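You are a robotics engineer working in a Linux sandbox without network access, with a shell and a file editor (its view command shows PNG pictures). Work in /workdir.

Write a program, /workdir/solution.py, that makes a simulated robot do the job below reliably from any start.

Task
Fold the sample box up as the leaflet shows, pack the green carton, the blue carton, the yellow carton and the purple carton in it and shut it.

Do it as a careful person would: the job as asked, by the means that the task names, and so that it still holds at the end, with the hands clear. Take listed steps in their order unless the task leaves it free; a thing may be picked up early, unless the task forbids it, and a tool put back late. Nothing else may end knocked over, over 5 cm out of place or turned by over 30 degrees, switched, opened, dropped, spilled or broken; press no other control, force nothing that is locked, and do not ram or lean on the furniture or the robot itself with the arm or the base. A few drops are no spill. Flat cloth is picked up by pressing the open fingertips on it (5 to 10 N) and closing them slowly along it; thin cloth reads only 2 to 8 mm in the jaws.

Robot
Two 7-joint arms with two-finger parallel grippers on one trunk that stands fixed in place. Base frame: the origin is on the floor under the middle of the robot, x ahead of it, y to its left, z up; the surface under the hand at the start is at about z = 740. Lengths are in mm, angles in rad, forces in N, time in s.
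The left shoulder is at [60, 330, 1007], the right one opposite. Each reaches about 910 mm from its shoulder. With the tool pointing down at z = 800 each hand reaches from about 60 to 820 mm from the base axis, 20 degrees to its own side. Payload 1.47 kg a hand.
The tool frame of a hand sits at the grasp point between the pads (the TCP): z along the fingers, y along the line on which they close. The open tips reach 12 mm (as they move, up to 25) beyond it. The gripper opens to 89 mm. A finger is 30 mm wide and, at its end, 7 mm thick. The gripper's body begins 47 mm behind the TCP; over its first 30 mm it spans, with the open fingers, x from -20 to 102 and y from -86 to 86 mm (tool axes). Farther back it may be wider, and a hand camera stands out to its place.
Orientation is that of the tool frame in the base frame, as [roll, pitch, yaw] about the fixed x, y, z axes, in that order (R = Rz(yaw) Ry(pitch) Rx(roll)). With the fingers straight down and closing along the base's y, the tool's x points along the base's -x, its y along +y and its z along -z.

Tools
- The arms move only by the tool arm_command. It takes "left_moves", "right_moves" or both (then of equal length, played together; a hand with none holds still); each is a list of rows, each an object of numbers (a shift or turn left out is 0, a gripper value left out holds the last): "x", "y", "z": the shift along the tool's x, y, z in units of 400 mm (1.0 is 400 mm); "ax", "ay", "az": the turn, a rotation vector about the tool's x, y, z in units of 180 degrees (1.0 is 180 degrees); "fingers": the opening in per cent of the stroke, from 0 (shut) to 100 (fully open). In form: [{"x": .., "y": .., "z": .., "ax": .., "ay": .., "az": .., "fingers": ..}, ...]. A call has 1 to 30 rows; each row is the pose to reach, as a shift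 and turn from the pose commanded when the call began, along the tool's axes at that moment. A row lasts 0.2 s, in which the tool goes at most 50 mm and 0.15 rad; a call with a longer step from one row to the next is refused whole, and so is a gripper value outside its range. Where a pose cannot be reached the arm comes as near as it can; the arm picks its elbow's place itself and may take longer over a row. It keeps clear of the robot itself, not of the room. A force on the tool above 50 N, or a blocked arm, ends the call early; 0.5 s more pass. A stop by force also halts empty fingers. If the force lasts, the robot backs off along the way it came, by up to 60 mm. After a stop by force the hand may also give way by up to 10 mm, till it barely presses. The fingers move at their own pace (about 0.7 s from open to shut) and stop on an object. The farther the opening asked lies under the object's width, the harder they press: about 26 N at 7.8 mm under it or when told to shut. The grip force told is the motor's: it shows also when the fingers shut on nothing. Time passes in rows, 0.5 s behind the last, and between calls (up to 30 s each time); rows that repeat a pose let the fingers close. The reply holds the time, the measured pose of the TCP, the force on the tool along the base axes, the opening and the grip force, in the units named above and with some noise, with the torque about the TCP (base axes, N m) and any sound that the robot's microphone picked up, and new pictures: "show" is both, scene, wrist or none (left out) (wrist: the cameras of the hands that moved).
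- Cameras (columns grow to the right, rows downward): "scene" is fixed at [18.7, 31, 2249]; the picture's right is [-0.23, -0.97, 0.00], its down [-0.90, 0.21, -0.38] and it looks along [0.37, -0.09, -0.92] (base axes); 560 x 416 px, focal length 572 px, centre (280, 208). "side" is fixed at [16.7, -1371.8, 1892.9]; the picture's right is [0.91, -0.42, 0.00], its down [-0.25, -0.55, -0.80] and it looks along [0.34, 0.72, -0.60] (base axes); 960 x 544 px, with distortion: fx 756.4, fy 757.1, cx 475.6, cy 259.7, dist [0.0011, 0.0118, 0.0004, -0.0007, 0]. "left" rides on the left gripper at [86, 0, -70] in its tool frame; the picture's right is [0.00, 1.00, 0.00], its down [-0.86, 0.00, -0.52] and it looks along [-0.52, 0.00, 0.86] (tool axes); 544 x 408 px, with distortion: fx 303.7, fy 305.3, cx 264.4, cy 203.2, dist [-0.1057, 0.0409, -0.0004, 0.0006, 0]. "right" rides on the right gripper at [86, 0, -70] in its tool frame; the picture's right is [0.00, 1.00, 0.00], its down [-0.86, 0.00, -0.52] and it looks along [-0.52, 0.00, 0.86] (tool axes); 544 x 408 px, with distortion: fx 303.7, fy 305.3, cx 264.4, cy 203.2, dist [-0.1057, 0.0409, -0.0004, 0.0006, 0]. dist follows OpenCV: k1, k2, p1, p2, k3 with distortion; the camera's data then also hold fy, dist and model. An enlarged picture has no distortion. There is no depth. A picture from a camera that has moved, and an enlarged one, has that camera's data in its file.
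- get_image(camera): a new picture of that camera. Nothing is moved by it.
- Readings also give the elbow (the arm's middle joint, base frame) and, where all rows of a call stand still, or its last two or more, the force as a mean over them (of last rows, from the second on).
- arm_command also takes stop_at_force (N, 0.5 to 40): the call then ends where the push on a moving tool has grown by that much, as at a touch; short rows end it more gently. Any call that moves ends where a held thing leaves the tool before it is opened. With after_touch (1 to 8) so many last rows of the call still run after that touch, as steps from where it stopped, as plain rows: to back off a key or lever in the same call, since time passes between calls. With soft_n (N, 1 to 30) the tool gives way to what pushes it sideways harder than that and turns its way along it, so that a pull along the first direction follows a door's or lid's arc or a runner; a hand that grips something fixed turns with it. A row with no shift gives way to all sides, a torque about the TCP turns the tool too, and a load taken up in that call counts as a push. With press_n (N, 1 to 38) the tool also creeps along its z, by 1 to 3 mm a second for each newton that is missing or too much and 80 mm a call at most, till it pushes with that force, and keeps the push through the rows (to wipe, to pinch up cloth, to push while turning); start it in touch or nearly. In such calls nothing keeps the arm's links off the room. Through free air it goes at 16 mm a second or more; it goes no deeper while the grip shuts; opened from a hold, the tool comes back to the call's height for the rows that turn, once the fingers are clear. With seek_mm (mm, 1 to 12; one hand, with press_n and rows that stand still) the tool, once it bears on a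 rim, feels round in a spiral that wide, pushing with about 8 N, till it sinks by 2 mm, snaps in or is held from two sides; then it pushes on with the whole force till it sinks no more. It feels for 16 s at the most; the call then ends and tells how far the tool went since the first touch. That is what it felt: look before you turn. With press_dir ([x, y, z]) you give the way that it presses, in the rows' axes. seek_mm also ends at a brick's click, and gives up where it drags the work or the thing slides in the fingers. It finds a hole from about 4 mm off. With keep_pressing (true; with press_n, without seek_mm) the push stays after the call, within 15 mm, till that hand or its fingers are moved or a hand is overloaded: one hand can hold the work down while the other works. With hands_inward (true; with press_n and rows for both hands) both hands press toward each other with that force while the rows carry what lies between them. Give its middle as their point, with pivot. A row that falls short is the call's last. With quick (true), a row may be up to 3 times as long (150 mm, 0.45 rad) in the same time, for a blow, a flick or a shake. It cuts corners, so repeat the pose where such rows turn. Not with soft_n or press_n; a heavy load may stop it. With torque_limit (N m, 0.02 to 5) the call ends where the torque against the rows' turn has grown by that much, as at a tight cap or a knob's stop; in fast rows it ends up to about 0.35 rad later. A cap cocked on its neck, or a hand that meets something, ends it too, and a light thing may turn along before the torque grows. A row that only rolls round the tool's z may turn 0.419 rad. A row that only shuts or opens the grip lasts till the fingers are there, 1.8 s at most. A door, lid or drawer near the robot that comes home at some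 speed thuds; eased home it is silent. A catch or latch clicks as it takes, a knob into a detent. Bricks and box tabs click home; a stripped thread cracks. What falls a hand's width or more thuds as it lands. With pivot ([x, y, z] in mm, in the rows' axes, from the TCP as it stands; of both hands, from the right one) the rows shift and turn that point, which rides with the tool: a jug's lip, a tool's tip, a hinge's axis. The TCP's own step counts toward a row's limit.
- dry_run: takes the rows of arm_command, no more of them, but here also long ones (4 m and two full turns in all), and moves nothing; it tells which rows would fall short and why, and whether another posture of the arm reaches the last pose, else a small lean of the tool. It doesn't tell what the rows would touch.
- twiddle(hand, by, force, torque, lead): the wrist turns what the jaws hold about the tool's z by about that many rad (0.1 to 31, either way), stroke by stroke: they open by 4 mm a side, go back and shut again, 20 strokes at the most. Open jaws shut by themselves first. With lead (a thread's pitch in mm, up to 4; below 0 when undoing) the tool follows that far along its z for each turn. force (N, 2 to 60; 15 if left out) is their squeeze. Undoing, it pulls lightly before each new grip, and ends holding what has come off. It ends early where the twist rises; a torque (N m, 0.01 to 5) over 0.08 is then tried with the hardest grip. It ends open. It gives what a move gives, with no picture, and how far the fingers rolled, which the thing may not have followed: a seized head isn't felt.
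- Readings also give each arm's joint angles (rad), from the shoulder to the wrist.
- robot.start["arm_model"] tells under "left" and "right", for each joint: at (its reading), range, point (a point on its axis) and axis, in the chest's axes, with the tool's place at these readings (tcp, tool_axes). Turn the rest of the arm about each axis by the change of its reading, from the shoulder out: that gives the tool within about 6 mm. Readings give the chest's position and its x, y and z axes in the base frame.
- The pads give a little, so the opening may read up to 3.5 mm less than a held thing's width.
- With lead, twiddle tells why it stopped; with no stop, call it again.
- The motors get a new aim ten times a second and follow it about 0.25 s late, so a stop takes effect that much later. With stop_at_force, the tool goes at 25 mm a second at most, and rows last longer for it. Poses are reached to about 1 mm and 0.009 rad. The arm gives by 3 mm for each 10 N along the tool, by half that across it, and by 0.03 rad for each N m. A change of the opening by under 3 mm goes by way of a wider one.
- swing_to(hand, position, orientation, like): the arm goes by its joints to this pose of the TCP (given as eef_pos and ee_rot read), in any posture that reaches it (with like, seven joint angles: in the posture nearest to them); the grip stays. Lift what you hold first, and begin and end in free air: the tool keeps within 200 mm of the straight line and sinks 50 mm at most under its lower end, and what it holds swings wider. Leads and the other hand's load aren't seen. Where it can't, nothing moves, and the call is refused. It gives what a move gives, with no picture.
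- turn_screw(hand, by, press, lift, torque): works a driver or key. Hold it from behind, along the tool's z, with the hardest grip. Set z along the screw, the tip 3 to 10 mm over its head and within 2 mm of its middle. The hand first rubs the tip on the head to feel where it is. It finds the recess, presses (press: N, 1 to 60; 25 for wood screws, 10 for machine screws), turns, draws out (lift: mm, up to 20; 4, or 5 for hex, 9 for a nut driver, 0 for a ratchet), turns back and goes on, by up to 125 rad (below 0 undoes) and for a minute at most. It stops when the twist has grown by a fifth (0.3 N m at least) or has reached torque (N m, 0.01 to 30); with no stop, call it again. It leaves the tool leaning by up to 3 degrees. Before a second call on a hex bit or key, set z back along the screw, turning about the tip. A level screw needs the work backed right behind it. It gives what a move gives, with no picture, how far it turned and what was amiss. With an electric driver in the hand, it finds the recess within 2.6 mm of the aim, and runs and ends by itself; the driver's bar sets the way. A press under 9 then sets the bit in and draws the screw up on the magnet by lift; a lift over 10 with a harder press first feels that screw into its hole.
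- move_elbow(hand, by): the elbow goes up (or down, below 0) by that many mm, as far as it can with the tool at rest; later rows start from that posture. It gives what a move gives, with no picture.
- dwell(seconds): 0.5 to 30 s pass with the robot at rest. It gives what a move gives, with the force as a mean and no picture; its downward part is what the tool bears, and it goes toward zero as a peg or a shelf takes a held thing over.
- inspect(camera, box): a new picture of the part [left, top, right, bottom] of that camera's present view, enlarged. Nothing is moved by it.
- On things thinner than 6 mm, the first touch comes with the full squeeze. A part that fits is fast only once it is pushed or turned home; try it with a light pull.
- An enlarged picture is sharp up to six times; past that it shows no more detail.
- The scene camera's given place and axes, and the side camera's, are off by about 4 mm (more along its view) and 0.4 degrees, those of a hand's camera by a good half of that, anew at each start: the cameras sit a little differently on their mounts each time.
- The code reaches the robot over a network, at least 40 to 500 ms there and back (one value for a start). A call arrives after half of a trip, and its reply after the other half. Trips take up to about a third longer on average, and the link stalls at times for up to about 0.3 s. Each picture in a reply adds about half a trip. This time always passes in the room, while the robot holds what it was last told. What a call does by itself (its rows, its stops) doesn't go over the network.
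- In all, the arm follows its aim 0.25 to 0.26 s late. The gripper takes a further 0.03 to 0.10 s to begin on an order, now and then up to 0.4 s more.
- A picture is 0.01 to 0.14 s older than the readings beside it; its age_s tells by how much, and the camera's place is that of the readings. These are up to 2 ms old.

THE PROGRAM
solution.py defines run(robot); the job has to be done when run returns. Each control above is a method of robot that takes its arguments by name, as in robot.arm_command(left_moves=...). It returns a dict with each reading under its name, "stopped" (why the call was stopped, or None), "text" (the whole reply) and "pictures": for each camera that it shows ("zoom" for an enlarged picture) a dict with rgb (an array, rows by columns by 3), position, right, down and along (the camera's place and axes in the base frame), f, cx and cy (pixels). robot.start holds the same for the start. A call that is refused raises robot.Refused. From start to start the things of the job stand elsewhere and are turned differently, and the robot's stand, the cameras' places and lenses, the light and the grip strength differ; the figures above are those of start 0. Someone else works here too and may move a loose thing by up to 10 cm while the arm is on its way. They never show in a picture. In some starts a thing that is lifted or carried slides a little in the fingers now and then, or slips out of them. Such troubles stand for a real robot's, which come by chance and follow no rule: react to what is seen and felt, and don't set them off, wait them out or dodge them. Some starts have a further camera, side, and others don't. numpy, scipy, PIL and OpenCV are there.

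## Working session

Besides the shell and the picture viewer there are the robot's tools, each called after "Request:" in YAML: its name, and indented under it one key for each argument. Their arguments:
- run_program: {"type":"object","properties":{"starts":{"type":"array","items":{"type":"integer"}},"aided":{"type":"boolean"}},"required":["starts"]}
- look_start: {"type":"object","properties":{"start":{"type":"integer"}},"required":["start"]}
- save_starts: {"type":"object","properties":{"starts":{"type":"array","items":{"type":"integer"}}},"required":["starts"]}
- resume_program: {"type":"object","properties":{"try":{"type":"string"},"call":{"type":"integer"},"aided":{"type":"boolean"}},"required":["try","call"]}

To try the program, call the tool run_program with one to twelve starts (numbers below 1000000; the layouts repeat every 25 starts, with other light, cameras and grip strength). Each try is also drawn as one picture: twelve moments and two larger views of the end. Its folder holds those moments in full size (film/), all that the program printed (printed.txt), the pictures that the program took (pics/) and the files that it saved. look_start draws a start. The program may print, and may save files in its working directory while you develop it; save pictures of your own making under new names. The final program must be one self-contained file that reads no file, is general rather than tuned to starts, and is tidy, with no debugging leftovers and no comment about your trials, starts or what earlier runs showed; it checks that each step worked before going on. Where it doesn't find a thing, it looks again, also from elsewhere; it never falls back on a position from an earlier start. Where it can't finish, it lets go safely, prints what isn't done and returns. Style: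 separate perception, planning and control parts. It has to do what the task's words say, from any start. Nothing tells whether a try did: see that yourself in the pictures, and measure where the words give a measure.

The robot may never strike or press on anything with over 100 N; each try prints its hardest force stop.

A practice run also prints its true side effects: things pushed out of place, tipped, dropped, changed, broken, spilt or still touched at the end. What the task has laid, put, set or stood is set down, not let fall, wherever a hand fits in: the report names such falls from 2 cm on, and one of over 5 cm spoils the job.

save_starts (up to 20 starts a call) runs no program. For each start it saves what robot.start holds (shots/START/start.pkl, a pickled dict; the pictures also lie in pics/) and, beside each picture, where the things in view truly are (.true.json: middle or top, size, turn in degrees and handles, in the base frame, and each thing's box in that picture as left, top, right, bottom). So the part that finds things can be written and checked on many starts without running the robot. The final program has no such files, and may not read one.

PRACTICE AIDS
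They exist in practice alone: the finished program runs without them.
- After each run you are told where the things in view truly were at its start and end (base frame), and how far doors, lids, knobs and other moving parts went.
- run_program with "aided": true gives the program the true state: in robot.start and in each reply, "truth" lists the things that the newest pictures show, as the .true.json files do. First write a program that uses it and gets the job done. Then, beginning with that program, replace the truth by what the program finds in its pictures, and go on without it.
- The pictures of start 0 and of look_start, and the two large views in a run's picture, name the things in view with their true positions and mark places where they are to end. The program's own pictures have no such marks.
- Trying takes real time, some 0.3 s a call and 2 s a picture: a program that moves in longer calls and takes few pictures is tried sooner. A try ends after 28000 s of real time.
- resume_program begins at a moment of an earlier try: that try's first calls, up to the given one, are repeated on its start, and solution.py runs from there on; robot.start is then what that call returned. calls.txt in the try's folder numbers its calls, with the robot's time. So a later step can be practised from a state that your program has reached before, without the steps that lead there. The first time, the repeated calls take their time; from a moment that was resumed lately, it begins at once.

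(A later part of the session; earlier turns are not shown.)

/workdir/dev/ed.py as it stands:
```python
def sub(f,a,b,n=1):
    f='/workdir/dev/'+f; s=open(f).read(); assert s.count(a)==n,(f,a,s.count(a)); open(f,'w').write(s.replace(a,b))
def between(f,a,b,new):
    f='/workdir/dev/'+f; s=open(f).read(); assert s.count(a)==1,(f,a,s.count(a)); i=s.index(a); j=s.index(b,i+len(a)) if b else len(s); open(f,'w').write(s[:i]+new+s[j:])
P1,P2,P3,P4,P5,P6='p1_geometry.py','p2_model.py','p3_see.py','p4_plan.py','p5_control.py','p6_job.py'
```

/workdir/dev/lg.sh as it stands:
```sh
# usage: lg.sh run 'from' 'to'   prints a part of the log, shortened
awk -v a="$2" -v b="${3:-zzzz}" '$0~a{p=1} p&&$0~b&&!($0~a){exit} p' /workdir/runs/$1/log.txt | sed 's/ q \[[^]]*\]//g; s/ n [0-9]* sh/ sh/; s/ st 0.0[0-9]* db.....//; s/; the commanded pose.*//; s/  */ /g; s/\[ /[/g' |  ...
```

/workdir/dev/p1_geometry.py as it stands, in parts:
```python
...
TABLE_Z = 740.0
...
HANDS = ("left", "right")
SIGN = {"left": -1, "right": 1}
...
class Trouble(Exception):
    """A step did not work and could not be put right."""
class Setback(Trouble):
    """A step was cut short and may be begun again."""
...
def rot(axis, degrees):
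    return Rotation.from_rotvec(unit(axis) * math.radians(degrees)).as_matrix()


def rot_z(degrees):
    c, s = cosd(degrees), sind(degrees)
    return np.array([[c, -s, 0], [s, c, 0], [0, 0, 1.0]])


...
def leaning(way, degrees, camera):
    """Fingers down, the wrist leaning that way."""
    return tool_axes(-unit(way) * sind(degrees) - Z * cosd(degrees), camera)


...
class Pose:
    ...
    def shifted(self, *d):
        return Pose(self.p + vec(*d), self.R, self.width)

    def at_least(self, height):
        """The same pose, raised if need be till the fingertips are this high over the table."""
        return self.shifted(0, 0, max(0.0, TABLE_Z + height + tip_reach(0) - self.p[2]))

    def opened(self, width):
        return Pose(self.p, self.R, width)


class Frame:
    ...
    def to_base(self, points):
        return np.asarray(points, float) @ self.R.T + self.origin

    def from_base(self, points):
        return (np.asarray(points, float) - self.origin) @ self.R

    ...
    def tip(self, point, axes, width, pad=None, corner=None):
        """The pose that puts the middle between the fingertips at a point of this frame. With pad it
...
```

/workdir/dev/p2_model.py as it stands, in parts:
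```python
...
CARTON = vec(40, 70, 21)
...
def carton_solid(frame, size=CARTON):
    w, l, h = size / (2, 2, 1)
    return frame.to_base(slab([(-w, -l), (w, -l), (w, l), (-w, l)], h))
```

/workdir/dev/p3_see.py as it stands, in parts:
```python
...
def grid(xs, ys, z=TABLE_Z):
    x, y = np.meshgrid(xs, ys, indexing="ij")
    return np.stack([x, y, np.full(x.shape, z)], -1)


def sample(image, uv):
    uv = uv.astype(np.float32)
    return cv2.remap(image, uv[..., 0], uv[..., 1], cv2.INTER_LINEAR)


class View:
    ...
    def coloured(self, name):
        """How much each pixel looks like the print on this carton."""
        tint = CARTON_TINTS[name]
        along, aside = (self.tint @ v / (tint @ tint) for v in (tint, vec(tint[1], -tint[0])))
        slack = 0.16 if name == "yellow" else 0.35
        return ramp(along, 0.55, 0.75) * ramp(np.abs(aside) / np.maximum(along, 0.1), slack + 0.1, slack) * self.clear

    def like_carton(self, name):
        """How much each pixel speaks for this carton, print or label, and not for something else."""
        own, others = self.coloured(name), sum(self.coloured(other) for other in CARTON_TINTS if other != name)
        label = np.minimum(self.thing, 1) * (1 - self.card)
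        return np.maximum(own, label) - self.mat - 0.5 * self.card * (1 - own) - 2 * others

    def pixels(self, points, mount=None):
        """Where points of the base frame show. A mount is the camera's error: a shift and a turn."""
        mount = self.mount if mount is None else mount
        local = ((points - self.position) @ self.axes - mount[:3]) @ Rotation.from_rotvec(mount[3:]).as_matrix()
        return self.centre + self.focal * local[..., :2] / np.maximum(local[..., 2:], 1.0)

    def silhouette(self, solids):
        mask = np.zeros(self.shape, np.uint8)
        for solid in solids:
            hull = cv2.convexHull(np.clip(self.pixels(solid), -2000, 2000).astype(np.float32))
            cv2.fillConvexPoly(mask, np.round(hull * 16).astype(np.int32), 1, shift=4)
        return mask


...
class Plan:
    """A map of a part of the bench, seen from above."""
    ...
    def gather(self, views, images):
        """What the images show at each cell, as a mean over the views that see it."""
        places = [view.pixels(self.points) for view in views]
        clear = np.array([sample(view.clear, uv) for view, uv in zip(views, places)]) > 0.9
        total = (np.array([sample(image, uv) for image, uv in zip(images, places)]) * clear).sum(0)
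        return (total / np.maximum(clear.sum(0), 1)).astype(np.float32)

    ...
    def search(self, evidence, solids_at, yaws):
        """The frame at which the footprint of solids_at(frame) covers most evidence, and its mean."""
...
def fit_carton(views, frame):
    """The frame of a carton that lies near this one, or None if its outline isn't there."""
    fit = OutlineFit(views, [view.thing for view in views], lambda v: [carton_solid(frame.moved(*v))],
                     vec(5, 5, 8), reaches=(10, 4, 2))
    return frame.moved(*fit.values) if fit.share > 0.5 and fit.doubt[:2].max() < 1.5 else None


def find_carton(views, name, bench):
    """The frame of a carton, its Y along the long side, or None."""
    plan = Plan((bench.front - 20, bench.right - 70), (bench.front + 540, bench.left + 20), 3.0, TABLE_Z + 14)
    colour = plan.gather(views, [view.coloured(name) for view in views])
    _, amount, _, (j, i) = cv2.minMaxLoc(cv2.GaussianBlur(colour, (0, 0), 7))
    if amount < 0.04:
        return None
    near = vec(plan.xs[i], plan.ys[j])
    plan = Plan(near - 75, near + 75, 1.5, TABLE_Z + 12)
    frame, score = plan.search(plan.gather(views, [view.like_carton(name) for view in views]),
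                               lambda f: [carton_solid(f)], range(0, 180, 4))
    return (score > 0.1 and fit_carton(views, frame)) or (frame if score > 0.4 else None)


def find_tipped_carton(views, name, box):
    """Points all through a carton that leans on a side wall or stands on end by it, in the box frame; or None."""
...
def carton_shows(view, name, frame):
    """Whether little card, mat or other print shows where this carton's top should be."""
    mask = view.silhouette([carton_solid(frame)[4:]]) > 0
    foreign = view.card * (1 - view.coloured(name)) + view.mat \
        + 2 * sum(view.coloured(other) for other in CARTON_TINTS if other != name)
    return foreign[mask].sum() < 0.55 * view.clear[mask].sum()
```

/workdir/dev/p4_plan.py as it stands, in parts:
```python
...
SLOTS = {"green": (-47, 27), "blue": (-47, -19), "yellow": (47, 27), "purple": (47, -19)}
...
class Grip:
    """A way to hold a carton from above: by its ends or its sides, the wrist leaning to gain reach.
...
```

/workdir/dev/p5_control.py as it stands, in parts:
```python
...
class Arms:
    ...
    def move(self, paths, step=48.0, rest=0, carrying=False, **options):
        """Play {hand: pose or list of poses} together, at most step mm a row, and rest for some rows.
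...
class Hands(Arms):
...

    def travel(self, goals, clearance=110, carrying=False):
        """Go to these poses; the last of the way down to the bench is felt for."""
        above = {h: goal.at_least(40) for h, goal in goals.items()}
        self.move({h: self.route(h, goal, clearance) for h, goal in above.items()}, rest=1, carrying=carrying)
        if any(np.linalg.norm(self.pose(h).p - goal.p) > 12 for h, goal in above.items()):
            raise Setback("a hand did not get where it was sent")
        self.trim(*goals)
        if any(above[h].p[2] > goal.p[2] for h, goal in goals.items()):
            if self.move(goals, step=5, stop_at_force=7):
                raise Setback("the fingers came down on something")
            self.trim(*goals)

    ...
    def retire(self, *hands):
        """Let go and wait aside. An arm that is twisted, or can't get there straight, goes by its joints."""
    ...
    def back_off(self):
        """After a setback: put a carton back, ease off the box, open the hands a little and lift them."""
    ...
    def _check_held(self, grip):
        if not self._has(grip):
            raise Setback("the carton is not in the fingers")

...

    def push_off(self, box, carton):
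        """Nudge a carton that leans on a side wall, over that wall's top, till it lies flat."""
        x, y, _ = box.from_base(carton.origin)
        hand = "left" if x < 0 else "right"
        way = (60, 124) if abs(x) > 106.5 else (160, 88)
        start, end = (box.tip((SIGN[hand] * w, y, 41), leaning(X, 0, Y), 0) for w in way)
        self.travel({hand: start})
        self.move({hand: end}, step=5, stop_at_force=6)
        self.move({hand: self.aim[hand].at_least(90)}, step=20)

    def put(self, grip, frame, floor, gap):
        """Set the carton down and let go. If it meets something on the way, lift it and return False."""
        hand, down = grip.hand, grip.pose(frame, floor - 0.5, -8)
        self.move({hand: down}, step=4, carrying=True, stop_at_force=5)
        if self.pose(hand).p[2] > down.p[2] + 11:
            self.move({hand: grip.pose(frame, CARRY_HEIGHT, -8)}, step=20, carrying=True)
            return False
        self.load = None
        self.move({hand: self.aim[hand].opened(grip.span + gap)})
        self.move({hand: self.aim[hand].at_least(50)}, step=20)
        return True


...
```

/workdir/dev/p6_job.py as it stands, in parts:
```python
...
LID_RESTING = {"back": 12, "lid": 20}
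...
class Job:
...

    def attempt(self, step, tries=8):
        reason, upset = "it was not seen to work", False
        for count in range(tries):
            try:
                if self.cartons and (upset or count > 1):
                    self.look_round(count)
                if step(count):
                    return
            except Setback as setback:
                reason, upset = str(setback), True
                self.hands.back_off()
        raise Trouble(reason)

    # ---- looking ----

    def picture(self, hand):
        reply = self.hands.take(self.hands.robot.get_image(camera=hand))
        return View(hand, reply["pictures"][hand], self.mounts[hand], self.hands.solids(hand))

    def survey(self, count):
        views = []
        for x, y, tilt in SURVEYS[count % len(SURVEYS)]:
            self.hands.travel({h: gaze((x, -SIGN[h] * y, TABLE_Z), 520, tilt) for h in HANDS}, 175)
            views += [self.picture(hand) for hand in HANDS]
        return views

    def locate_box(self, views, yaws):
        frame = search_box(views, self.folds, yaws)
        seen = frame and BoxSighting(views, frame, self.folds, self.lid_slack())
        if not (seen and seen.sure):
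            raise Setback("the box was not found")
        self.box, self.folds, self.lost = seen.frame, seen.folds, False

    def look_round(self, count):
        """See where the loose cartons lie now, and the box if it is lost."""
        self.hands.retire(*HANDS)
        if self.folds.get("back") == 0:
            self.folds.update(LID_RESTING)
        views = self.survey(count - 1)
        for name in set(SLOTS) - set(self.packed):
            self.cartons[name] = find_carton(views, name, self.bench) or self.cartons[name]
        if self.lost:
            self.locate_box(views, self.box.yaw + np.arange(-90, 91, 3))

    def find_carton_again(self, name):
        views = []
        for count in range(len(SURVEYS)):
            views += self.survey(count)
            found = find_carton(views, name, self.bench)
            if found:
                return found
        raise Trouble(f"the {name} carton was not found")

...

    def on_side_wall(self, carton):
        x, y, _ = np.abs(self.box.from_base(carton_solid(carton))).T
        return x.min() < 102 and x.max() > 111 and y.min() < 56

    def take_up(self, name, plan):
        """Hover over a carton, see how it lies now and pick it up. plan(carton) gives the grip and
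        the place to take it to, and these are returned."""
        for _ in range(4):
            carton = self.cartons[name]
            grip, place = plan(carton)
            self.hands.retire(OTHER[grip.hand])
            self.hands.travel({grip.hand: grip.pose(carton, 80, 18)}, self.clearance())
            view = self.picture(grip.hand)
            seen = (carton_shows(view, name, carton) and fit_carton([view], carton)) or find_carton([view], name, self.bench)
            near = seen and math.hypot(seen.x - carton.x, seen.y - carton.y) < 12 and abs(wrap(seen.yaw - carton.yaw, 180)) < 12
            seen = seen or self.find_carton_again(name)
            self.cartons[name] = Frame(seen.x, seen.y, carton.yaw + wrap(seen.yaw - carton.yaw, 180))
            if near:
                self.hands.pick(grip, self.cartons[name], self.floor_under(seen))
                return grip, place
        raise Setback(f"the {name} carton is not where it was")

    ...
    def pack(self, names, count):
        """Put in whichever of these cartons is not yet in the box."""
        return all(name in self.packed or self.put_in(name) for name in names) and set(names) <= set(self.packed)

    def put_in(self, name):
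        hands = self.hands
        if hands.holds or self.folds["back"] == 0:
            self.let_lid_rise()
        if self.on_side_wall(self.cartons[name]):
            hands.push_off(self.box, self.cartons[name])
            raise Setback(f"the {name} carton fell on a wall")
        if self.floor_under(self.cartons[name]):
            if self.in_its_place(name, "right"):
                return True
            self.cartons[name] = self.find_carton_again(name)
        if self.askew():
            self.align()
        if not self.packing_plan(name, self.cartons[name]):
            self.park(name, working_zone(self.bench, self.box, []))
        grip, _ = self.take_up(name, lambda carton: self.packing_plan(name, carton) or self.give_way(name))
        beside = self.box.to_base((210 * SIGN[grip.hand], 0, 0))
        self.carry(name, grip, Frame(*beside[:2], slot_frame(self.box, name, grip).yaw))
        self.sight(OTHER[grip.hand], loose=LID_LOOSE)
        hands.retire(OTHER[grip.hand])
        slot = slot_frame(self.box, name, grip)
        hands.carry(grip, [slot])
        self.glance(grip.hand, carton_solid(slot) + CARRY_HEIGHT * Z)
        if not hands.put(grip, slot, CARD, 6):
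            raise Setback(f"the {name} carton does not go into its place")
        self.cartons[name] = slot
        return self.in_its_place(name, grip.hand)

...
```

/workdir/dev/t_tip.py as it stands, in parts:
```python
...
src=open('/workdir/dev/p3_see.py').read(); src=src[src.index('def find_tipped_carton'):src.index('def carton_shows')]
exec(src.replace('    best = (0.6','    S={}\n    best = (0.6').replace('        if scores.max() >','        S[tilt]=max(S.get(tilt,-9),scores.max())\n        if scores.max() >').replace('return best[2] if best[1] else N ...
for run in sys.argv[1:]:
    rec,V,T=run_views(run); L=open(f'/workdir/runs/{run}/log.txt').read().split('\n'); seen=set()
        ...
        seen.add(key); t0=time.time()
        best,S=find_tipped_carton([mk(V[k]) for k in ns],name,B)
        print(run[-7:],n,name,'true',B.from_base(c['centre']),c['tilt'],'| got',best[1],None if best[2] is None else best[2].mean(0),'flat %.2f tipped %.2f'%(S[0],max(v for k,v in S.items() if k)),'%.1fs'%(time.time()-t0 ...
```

```bash
cd /workdir; cat > /tmp/e.py <<'E'
exec(open('/workdir/dev/ed.py').read())
between(P3,'def find_tipped_carton(','def carton_shows(','''def find_tipped_carton(views, name, box):
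    """Points all through a carton that leans on a side wall or stands on end by it, in the box frame; or None."""
    def covered(body):
        return sum(e[view.silhouette([box.to_base(body)]) > 0].sum() for view, e in zip(views, evidence))

    lattice = np.array(list(itertools.product(*(np.linspace(-0.5, 0.5, n) for n in (4, 7, 3))))) * CARTON
    places = grid(np.arange(-180, 181, 4), np.arange(-44, 57, 4), 1.5).reshape(-1, 1, 3)
    evidence = [view.like_carton(name) for view in views]
    options = []
    for tilt, turn in [(0, a) for a in range(0, 180, 15)] + [(a, 90) for a in (-55, -42, -30, 30, 42, 55, 90)]:
        body = lattice @ (rot(Y, tilt) @ rot_z(turn)).T
        bodies = places + body - Z * body[:, 2].min()
        points = box.to_base(bodies)
        scores = np.mean([sample(e, view.pixels(points)).mean(1) for view, e in zip(views, evidence)], axis=0)
        options += [(covered(bodies[i]), tilt, bodies[i]) for i in np.argsort(scores)[-8:] if scores[i] > 0.35]
    _, tilt, body = max(options, key=lambda option: option[0], default=(0, 0, None))
    return body if tilt else None


''')
E
python3 /tmp/e.py; python3 - <<'E'
s=open('/workdir/dev/t_tip.py').read()
a=s.index('exec(src.replace'); b=s.index('for run in')
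s=s[:a]+'''exec(src.replace("return body if tilt else None","return (_,tilt,body),{t:max([o[0] for o in options if o[1]==t],default=0) for t in (0,-55,-42,-30,30,42,55,90)}"))\n'''+s[b:]
s=s.replace("'flat %.2f tipped %.2f'%(S[0],max(v for k,v in S.items() if k))","[int(v) for v in S.values()]")
open('/workdir/dev/t_tip.py','w').write(s)
E
python3 dev/t_tip.py 060_start27 060_start35 060_start36 060_start37 060_start38 060_start39 057_start17 057_start29 057_start33 057_start25
```

```text
start27 262 green true [-140.6   14.1   35. ] 90 | got 90 [-140.    16.    36.5] [0, 0, 0, 0, 0, 0, 0, 2318] 3.0s
start35 257 green true [-129.5   11.5   31. ] 41 | got -42 [-128.    12.    32.7] [2719, 2966, 3261, 2993, 2367, 2234, 1952, 1949] 3.0s
start35 271 green true [-144.5   12.    10. ] 0 | got -30 [-152.    12.    28.1] [2762, 2269, 2513, 2838, 2359, 2330, 2126, 1798] 3.0s
start35 326 blue true [-139.7  -11.9   35. ] 90 | got 90 [-140.   -12.    36.5] [0, 0, 0, 0, 0, 0, 0, 2165] 3.0s
start36 220 green true [-122.    15.6   35. ] 55 | got -55 [-124.    16.    36.2] [0, 1928, 0, 0, 0, 0, 0, 0] 2.9s
start37 234 green true [-92.7  18.8  37. ] 52 | got 55 [-92.   20.   36.2] [0, 1380, 0, 0, 0, 2201, 2572, 2291] 2.8s
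start38 281 green true [-92.   17.2  37. ] 51 | got 55 [-92.   16.   36.2] [0, 0, 0, 0, 1885, 2263, 2538, 1909] 2.7s
start38 295 green true [-67.   16.5  38. ] 90 | got 90 [-68.   16.   36.5] [0, 2242, 2372, 2167, 2172, 2467, 2340, 3377] 2.7s
start39 261 green true [-128.4   10.5   32. ] 44 | got -42 [-128.    12.    32.7] [2183, 2598, 2870, 2460, 0, 0, 1438, 1514] 2.7s
start39 275 green true [-145.3   14.5   10. ] 0 | got -30 [-144.    16.    28.1] [2554, 1615, 1958, 2568, 0, 0, 0, 1320] 2.9s
start39 330 blue true [-140.8  -10.5   35. ] 90 | got 90 [-140.   -12.    36.5] [0, 0, 0, 0, 0, 0, 0, 1986] 2.8s
start17 309 green true [-156.     9.1   10. ] 0 | got 0 [-156.    8.   12.] [2917, 1873, 2488, 2840, 2569, 2234, 0, 1095] 3.0s
start17 327 green true [-160.1   10.9   10. ] 0 | got 0 [-160.   12.   12.] [3888, 2444, 2860, 3249, 3229, 2834, 2326, 2109] 3.1s
start17 346 green true [-219.9    5.7   10. ] 0 | got 0 None [0, 0, 0, 0, 0, 0, 0, 0] 2.9s
start17 399 yellow true [291.1 251.9  10. ] 0 | got 0 None [0, 0, 0, 0, 0, 0, 0, 0] 2.9s
start29 256 green true [-232.4  -22.1   10. ] 0 | got 0 None [0, 0, 0, 0, 0, 0, 0, 0] 2.9s
start33 255 green true [-304.    -4.6   10. ] 0 | got 0 None [0, 0, 0, 0, 0, 0, 0, 0] 2.8s
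start25 256 yellow true [383.6  -1.9  10. ] 0 | got 90 [-52.   20.   36.5] [0, 0, 0, 0, 0, 0, 0, 1122] 2.8s
```

```bash
cd /workdir; cat > /tmp/e.py <<'E'
exec(open('/workdir/dev/ed.py').read())
between(P3,'def find_carton(views, name, bench):','def carton_shows(','''def spot_carton(views, name, bench):
    """About where a carton's print shows on the bench, or None."""
    plan = Plan((bench.front - 20, bench.right - 70), (bench.front + 540, bench.left + 20), 3.0, TABLE_Z + 14)
    colour = plan.gather(views, [view.coloured(name) for view in views])
    _, amount, _, (j, i) = cv2.minMaxLoc(cv2.GaussianBlur(colour, (0, 0), 7))
    return plan.points[i, j] if amount > 0.04 else None


def find_carton(views, name, bench):
    """The frame of a carton that lies flat, its Y along the long side, or None."""
    near = spot_carton(views, name, bench)
    if near is None:
        return None
    plan = Plan(near[:2] - 75, near[:2] + 75, 1.5, TABLE_Z + 12)
    frame, score = plan.search(plan.gather(views, [view.like_carton(name) for view in views]),
                               lambda f: [carton_solid(f)], range(0, 180, 4))
    return (score > 0.1 and fit_carton(views, frame)) or (frame if score > 0.4 else None)


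def find_tipped_carton(views, name, bench, box):
    """Points all through a carton that leans on a side wall or stands on end by it, in the box frame; or None."""
    def covered(body):
        return sum(e[view.silhouette([box.to_base(body)]) > 0].sum() for view, e in zip(views, evidence))

    near = spot_carton(views, name, bench)
    if near is None or (np.abs(box.from_base(near))[:2] > (210, 80)).any():
        return None
    lattice = np.array(list(itertools.product(*(np.linspace(-0.5, 0.5, n) for n in (4, 7, 3))))) * CARTON
    places = grid(*(np.arange(c - 52, c + 53, 4) for c in box.from_base(near)[:2]), 1.5).reshape(-1, 1, 3)
    evidence, options = [view.like_carton(name) for view in views], []
    for tilt, turn in [(0, a) for a in range(0, 180, 15)] + [(a, 90) for a in (-55, -42, 42, 55, 90)]:
        body = lattice @ (rot(Y, tilt) @ rot_z(turn)).T
        bodies = places + body - Z * body[:, 2].min()
        points = box.to_base(bodies)
        scores = np.mean([sample(e, view.pixels(points)).mean(1) for view, e in zip(views, evidence)], axis=0)
        options += [(covered(bodies[i]), tilt, bodies[i]) for i in np.argsort(scores)[-8:] if scores[i] > 0.25]
    _, tilt, body = max(options, key=lambda option: option[0], default=(0, 0, None))
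    return body if tilt else None


''')
between(P5,'    def push_off(self, box, carton):','    def put(self','''    def lay_flat(self, box, body):
        """Take a tipped carton by the sides of its upper part, and lay it down beside the box."""
        x, y, _ = body[body[:, 2] > 44].mean(0)
        hand, span = "left" if x < 0 else "right", CARTON[0]
        foot = SIGN[hand] * np.sign(abs(body[:, 0].mean()) - 106.5) * X
        take = box.tip((x, y, 41), leaning(X, 0, foot), span)
        down = box.tip((170 * SIGN[hand], 40, 5), leaning(-Y, 35, Y), span).opened(span - 8)
        self.travel({hand: take.opened(span + 34)}, felt=75)
        self.move({hand: take.opened(span - 8)}, rest=1)
        self._check_held(Grip(hand, 90))
        self.travel({hand: down.shifted(0, 0, 70)}, 86, carrying=True)
        self.move({hand: down}, step=4, carrying=True, stop_at_force=4)
        self.move({hand: self.aim[hand].opened(span + 34)})
        self.move({hand: self.aim[hand].at_least(110)}, step=20)

''')
sub(P5,'''    def travel(self, goals, clearance=110, carrying=False):
        """Go to these poses; the last of the way down to the bench is felt for."""
        above = {h: goal.at_least(40) for h, goal in goals.items()}''','''    def travel(self, goals, clearance=110, carrying=False, felt=40):
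        """Go to these poses; below a certain height, the way down is felt for."""
        above = {h: goal.at_least(felt) for h, goal in goals.items()}''')
between(P6,'    def on_side_wall(self, carton):','    def take_up(','')
sub(P6,'''        if self.on_side_wall(self.cartons[name]):
            hands.push_off(self.box, self.cartons[name])
            raise Setback(f"the {name} carton fell on a wall")
''','''        tipped = find_tipped_carton(self.overview, name, self.bench, self.box) if again else None
        if tipped is not None:
            hands.lay_flat(self.box, tipped)
            self.cartons[name] = self.find_carton_again(name)
''')
sub(P6,'def put_in(self, name):','def put_in(self, name, again):')
sub(P6,'self.put_in(name) for name','self.put_in(name, count > 0) for name')
between(P6,'    def attempt(self','    # ---- looking','''    def attempt(self, step, tries=8):
        reason, upset = "it was not seen to work", False
        for count in range(tries):
            try:
                if self.cartons and (upset or count > 1):
                    self.look_round(count)
                if step(count):
                    return
            except Setback as setback:
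                reason, upset = str(setback), True
                self.hands.back_off()
        raise Trouble(reason)

''')
E
python3 /tmp/e.py; grep -n 'overview' dev/p6_job.py
```

```text
23:        self.overview, self.bench, self.box, self.lost = [], None, None, False
137:        self.overview = self.overview[-4:] + self.survey(count)
138:        self.bench = Bench(self.overview)
139:        self.locate_box(self.overview, range(-180, 180, 3))
140:        self.cartons = {name: find_carton(self.overview, name, self.bench) for name in SLOTS}
352:        tipped = find_tipped_carton(self.overview, name, self.bench, self.box) if again else None
```

```bash
cd /workdir; cat > /tmp/e.py <<'E'
exec(open('/workdir/dev/ed.py').read())
sub(P6,'''        tipped = find_tipped_carton(self.overview, name, self.bench, self.box) if again else None
        if tipped is not None:
            hands.lay_flat(self.box, tipped)
            self.cartons[name] = self.find_carton_again(name)
''','')
sub(P6,'def put_in(self, name, again):','def put_in(self, name):')
sub(P6,'self.put_in(name, count > 0) for name','self.put_in(name) for name')
between(P6,'    def look_round(self, count):','    def find_carton_again','''    def look_round(self, count):
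        """See where the loose cartons lie now, and the box if it is lost. A carton that has tipped is laid flat."""
        self.hands.retire(*HANDS)
        if self.folds.get("back") == 0:
            self.folds.update(LID_RESTING)
        views = self.survey(count - 1)
        loose = [name for name in SLOTS if name not in self.packed]
        for name in loose:
            self.cartons[name] = find_carton(views, name, self.bench) or self.cartons[name]
        if self.lost:
            self.locate_box(views, self.box.yaw + np.arange(-90, 91, 3))
        for name in loose if self.folds.get("left side") else ():
            tipped = find_tipped_carton(views, name, self.bench, self.box)
            if tipped is not None:
                self.hands.retire(*HANDS)
                self.hands.lay_flat(self.box, tipped)
                self.cartons[name] = self.find_carton_again(name)

''')
E
python3 /tmp/e.py; sed -i 's/find_tipped_carton(\[mk(V\[k\]) for k in ns\],name,B)/find_tipped_carton([mk(V[k]) for k in ns],name,BN,B) or ((0,0,None),{})/; s/^for run in/class BN: front=300; left=400; right=-400\nfor run in/' dev/t_tip.py; python3 dev/t_tip.py 060_start27 060_start35 060_start36 060_start37 060_start38 060_start39 057_start17 057_start25; W=200 sh dev/lg.sh 060_start38 'STEP fold_side right 0' 'STEP fold_side right 1' | head -14;  grep -B6 -A3 'box is not where' runs/060_start35/log.txt | sed 's/ q \[[^]]*\]//g; s/  */ /g' | cut -c1-190
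```

```text
start27 262 green true [-140.6   14.1   35. ] 90 | got 90 [-140.4   13.1   36.5] [0, 856, 0, 0, 0, 0, 1540, 2318] 1.8s
start35 257 green true [-129.5   11.5   31. ] 41 | got -42 [-130.4   13.2   32.7] [2811, 2904, 3204, 0, 0, 2115, 1847, 1804] 1.7s
start35 271 green true [-144.5   12.    10. ] 0 | got 0 [-147.6   13.    12. ] [2668, 2180, 2421, 0, 0, 2292, 2113, 1758] 1.5s
start35 326 blue true [-139.7  -11.9   35. ] 90 | got 90 [-136.5  -11.9   36.5] [0, 689, 0, 0, 0, 0, 1523, 2130] 1.7s
start36 220 green true [-122.    15.6   35. ] 55 | got -55 [-120.8   12.9   36.2] [0, 1771, 1524, 0, 0, 0, 0, 847] 1.6s
start37 234 green true [-92.7  18.8  37. ] 52 | got 55 [-91.7  19.3  36.2] [0, 1409, 1407, 0, 0, 2274, 2591, 2336] 1.7s
start38 281 green true [-92.   17.2  37. ] 51 | got 55 [-93.8  16.7  36.2] [0, 1152, 0, 0, 0, 2225, 2561, 1939] 1.5s
start38 295 green true [-67.   16.5  38. ] 90 | got 90 [-67.8  14.3  36.5] [0, 2145, 2285, 0, 0, 2616, 2259, 3217] 1.7s
start39 261 green true [-128.4   10.5   32. ] 44 | got -42 [-129.2   12.1   32.7] [2283, 2567, 2828, 0, 0, 1623, 1473, 1529] 1.4s
start39 275 green true [-145.3   14.5   10. ] 0 | got 0 [-146.3   13.8   12. ] [2624, 1649, 2079, 0, 0, 0, 0, 1362] 1.4s
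start39 330 blue true [-140.8  -10.5   35. ] 90 | got 90 [-136.7  -11.5   36.5] [0, 591, 0, 0, 0, 0, 1312, 2039] 1.7s
start17 309 green true [-156.     9.1   10. ] 0 | got 0 [-155.4    9.5   12. ] [3067, 1881, 2495, 0, 0, 2234, 1838, 1329] 1.7s
start17 327 green true [-160.1   10.9   10. ] 0 | got 0 [-157.6   12.1   12. ] [3843, 2442, 2869, 0, 0, 2769, 2344, 2132] 1.7s
start17 346 green true [-219.9    5.7   10. ] 0 | got 0 None [] 0.5s
start17 399 yellow true [291.1 251.9  10. ] 0 | got 0 None [] 0.6s
start25 256 yellow true [383.6  -1.9  10. ] 0 | got 0 None [] 0.5s
 71 133 STEP fold_side right 0
 72 138 . hold_floor/retire R tip [311.1 78.5 190.9] F [0.1 0.4 0.2] w 88.9 g 0
 73 140 . hold/travel L tip [-34.1 0.6 43.6] F [0.3 0.1 -0.7] w 0.0 g 23
 74 142 . hold/travel L tip [-35. 0.3 12.8] F [0.7 -0.2 1.1] w 0.0 g 23
 75 144 . hold_floor/hold L tip [-34. -1.2 3.4] F [-2.8 -5.3 20.2] w 0.0 g 23
 76 145 . hold/bear L tip [-34.1 -1.2 3.3] F [-2.5 -4.3 22.7] w 0.0 g 23
 77 148 . sight/travel (l F [-1.3 -4.2 24. ]) R tip [66.5 21.7 248.2] F [-0. -0.1 0. ] w 88.9 g 0
 78 148 SEE ok at 406 -20 270.1 moved [-0.2 -0.1 -0.1] err [-0.2 -0.4 0.3] sh 0.81 
 79 150 . pry/travel (l F [-2. -5.3 24.5]) R tip [126.3 1. 40. ] F [1.2 -0.3 -0.5] w 45.2 g 0
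 80 152 . pry/travel (l F [-2.3 -5. 23.9]) R tip [129.9 0.5 10.9] F [-0.6 0.2 0. ] w 45.2 g 0
 81 154 . pry/push_edge (l F [-1. -0.9 3. ]) R tip [115.9 0.3 2.8] F [-0.6 0.3 -0.1] w 45.2 g 0
 81 154 ! stopped in row 10 (left hand): the force on the tool passed its limit at 50 N (the readings are from after the stop)
 81 154 SETBACK stopped in row 10 (left hand): the force on the tool passed its limit at 50 N (the readings are from after the stop)
 82 156 . back_off/release L tip [-34.2 -0. 13.6] F [-0.3 0.1 -0.3] w 0.0 g 0
 38 90 . align/slide L tip [-173.5 -19.5 3.1] F [-0.2 -0.5 2.2] w 39.5 g 0 R tip [ 79.1 -93.9 3. ] F [-0.3 0.2 0.2] w 39.7 g 0
 39 94 . sight/retire L tip [-351.7 39.1 187.7] F [ 0.3 -0.1 0.8] w 88.8 g 0
 40 96 . sight/travel R tip [ 65.6 12. 245. ] F [-0.7 -0. -0.2] w 88.6 g 0
 41 96 SEE UNSURE at 451 -22 -90.1 moved [ 4.7 -2.3 -0.1] err [1.4 1.4 0. ] n 75 sh 0.37 st 0.000 db 0.31 
 42 99 . sight/travel R tip [118.2 -38.1 277.8] F [-0.8 -0.1 -0.2] w 88.6 g 0
 43 99 SEE UNSURE at 451 -22 -90.1 moved [ 5.4 -2.1 -0.1] err [1.3 2.1 0.1] n 180 sh 0.43 st 0.000 db 0.20 
 43 99 SETBACK the box is not where it was
 44 101 . back_off L tip [-351.8 39.6 187.6] F [ 0.1 -0.3 -0.5] w 88.8 g 0
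 45 102 . back_off L tip [-351.8 39.6 187.6] F [-0.1 0.8 0.3] w 88.8 g 0
 46 103 . back_off R tip [118.1 -37.9 277.8] F [ 0.7 -0.7 -0.1] w 88.6 g 0
```

```bash
cd /workdir; ls; ls dev; wc -l dev/p*.py; cat dev/x_drop.py; cat dev/b.sh
```

```text
__pycache__
dev
pics
runs
shots
solution.py
start0
b.sh
core.py
core_old.py
dbg.py
e1.py
e1_full.py
ed.py
ends.py
hooks.py
kin.py
lg.sh
lib.py
lib0.py
m1.png
m2.png
model.py
mont.py
old46
old48
old56
old57
orth.py
ortho5.png
p1_geometry.py
p2_model.py
p3_see.py
p4_plan.py
p5_control.py
p6_job.py
pic.py
rl.py
rl.sh
rx.py
see.py
sk.py
t_cal.py
t_tip.py
util.py
x_drop.py
x_roll.py
  129 dev/p1_geometry.py
   70 dev/p2_model.py
  367 dev/p3_see.py
  202 dev/p4_plan.py
  580 dev/p5_control.py
  420 dev/p6_job.py
    7 dev/pic.py
 1775 total

_carry0=Hands.carry
_DROPS={0:(125,112,100,85),1:(100,85,135,112),2:(112,135,70,100),3:(85,100,112,125)}
def _carry(self,grip,frames):
    j=_S['job']; name=[n for n in SLOTS if n not in j.packed][0]
    if j.folds.get('flap') and len(frames)==1 and abs(j.box.from_base(frames[0].origin)[0])<60 and ('d'+name) not in _S:
        _S['d'+name]=1; k=_S.setdefault('k',int(abs(self.robot.start['right_eef_pos'][0]*10))%4)
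        x=_DROPS[k][list(SLOTS).index(name)]; s=np.sign(SLOTS[name][0])
        f=Frame(*j.box.to_base((s*x,SLOTS[name][1]*(210-x)/163,0))[:2],frames[0].yaw)
        _carry0(self,grip,[f]); log('DROP',name,s*x)
        self.move({grip.hand:self.aim[grip.hand].opened(88)}); self.load=None
        self.move({grip.hand:self.aim[grip.hand].at_least(120)})
        self.take(self.robot.get_image(camera=grip.hand)); t=_S['truth'][name+' carton']; log('LANDED',j.box.from_base(t['centre']),t['yaw'],t['tilt'])
        raise Setback('forced drop')
    return _carry0(self,grip,frames)
Hands.carry=_carry
# usage: b.sh [final | STOP_AT MAX_TRIES]
cd /workdir; cat dev/p[1-6]_*.py > solution.py
if [ "$1" != final ]; then cat dev/hooks.py >> solution.py; echo "STOP_AT='$1'; MAX_TRIES=${2:-3}" >> solution.py; fi
python3 -m py_compile solution.py
```

```bash
cd /workdir; cat dev/p1_geometry.py dev/p2_model.py
```

```text
import contextlib
import itertools
import math
import re
from functools import partial

import cv2
import numpy as np
from scipy.optimize import least_squares
from scipy.spatial.transform import Rotation

# =============================================================================
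# Geometry
# =============================================================================

TABLE_Z = 740.0
STROKE = 88.9
FINGER_WIDTH = 30.0
HANDS = ("left", "right")
SIGN = {"left": -1, "right": 1}
OTHER = {"left": "right", "right": "left"}
X, Y, Z = np.eye(3)


class Trouble(Exception):
    """A step did not work and could not be put right."""


class Setback(Trouble):
    """A step was cut short and may be begun again."""


def vec(*v):
    return np.array(v, float).ravel()


def unit(v):
    v = np.asarray(v, float)
    return v / np.linalg.norm(v)


def sind(a):
    return math.sin(math.radians(a))


def cosd(a):
    return math.cos(math.radians(a))


def wrap(a, period=360.0):
    return (a + period / 2) % period - period / 2


def rot(axis, degrees):
    return Rotation.from_rotvec(unit(axis) * math.radians(degrees)).as_matrix()


def rot_z(degrees):
    c, s = cosd(degrees), sind(degrees)
    return np.array([[c, -s, 0], [s, c, 0], [0, 0, 1.0]])


def tool_axes(fingers, camera):
    """Tool orientation from the way the fingers point and the side the camera is on."""
    z = unit(fingers)
    x = unit(vec(camera) - z * (vec(camera) @ z))
    return np.column_stack([x, np.cross(z, x), z])


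def leaning(way, degrees, camera):
    """Fingers down, the wrist leaning that way."""
    return tool_axes(-unit(way) * sind(degrees) - Z * cosd(degrees), camera)


def azimuth(v):
    return math.degrees(math.atan2(v[1], v[0]))


def cuboid(low, high):
    return np.array(list(itertools.product(*zip(low, high))), float)


def tip_reach(width):
    """How far the fingertips stand beyond the TCP at this opening."""
    return math.sqrt(55.0 ** 2 - (width / 2 - 9.0) ** 2) - 30.0


class Pose:
    """A TCP pose in the base frame, with an opening in mm (None keeps the last)."""

    def __init__(self, p, R, width=None):
        self.p, self.R, self.width = vec(p), R, width

    def shifted(self, *d):
        return Pose(self.p + vec(*d), self.R, self.width)

    def at_least(self, height):
        """The same pose, raised if need be till the fingertips are this high over the table."""
        return self.shifted(0, 0, max(0.0, TABLE_Z + height + tip_reach(0) - self.p[2]))

    def opened(self, width):
        return Pose(self.p, self.R, width)


class Frame:
    """An upright frame on the table top."""

    def __init__(self, x, y, yaw):
        self.x, self.y, self.yaw = float(x), float(y), float(yaw)
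        self.origin, self.R = vec(x, y, TABLE_Z), rot_z(yaw)

    def to_base(self, points):
        return np.asarray(points, float) @ self.R.T + self.origin

    def from_base(self, points):
        return (np.asarray(points, float) - self.origin) @ self.R

    def moved(self, dx, dy, turn):
        return Frame(self.x + dx, self.y + dy, self.yaw + turn)

    def tip(self, point, axes, width, pad=None, corner=None):
        """The pose that puts the middle between the fingertips at a point of this frame. With pad it
        is the finger that lies in that direction, with corner the tip's corner in that direction."""
        p = vec(point) - axes[:, 2] * tip_reach(width)
        if pad is not None:
            p -= axes[:, 1] * np.sign(axes[:, 1] @ vec(pad)) * width / 2
        if corner is not None:
            p -= axes[:, 0] * np.sign(axes[:, 0] @ vec(corner)) * FINGER_WIDTH / 2
        return Pose(self.to_base(p), self.R @ axes, width)

# =============================================================================
# The box and the cartons
# =============================================================================
# Box frame: origin under the middle of the floor, X to the right, Y toward the lid, Z up.

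CARD = 3.0
MIDDLE = vec(0, 47, 0)
CARTON = vec(40, 70, 21)


def both_halves(points):
    return points + [(-x, y) for x, y in points[::-1]]


def panel_table():
    """name: (parent, point on the hinge, way from the hinge to the free edge, outline when flat)"""
    panels = {
        "floor": (None, (0, 0, 0), (0, 1, 0), both_halves([(106.5, -59), (106.5, 59)])),
        "front": ("floor", (0, -59, 1.5), (0, -1, 0), both_halves([(108.1, -94), (108.1, -59)])),
        "top": ("front", (0, -94, 1.5), (0, -1, 0), both_halves([(103.6, -100.8), (103.6, -94)])),
        "inner": ("top", (0, -100.8, 1.5), (0, -1, 0), both_halves([(100.7, -133.7), (103.4, -100.8)])),
        "back": ("floor", (0, 59, 1.5), (0, 1, 0), both_halves([(106.5, 59), (106.5, 94.1)])),
        "lid": ("back", (0, 94.1, 1.5), (0, 1, 0), both_halves([(103, 94.1), (103, 202.1)])),
        "flap": ("lid", (0, 202.1, 1.5), (0, 1, 0), both_halves([(97.5, 202.1), (85.3, 229.2)])),
    }
    for hand, s in SIGN.items():
        half = {
            "side": ("floor", (106.5, 0, 1.5), (1, 0, 0), [(106.5, -56), (141.6, -56), (141.6, 56), (106.5, 56)]),
            "back ear": (hand + " side", (0, 55.6, 1.5), (0, 1, 0),
                         [(110.2, 55.6), (139.6, 55.6), (139.6, 78.6), (129.5, 98.5), (110.2, 98.5)]),
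            "front ear": (hand + " side", (0, -55.6, 1.5), (0, -1, 0),
                          [(110.2, -55.6), (139.6, -55.6), (139.6, -79.6), (129.5, -100), (110.2, -100)]),
            "tab": ("inner", (0, -133.7, 1.5), (0, -1, 0),
                    [(40.9, -133.6), (76.4, -133.6), (73.8, -136.7), (43.6, -136.7)]),
            "wing": ("lid", (102, 0, 1.5), (1, 0, 0),
                     [(102, 101), (107.2, 102), (111.3, 104.5), (118.2, 111.3), (123.7, 120), (129, 130.3),
                      (129, 185.6), (102, 196.3)]),
        }
        for name, (parent, hinge, out, outline) in half.items():
            panels[f"{hand} {name}"] = (parent, vec(hinge) * (s, 1, 1), vec(out) * (s, 1, 1),
                                        [(s * x, y) for x, y in outline])
    return panels


PANELS = panel_table()


def slab(outline, height):
    return np.array([(x, y, z) for z in (0.0, height) for x, y in outline])


def box_solids(frame, folds):
    """The corners of every panel in the base frame, for these fold angles in degrees."""
    placed = {None: (frame.R, frame.origin)}
    solids = {}
    for name, (parent, hinge, out, outline) in PANELS.items():
        R, p = placed[parent]
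        if folds.get(name):
            turn = rot(np.cross(out, (0, 0, 1)), folds[name])
            R, p = R @ turn, p + R @ (vec(hinge) - turn @ vec(hinge))
        placed[name] = R, p
        solids[name] = slab(outline, CARD) @ R.T + p
    return solids


def carton_solid(frame, size=CARTON):
    w, l, h = size / (2, 2, 1)
    return frame.to_base(slab([(-w, -l), (w, -l), (w, l), (-w, l)], h))
```

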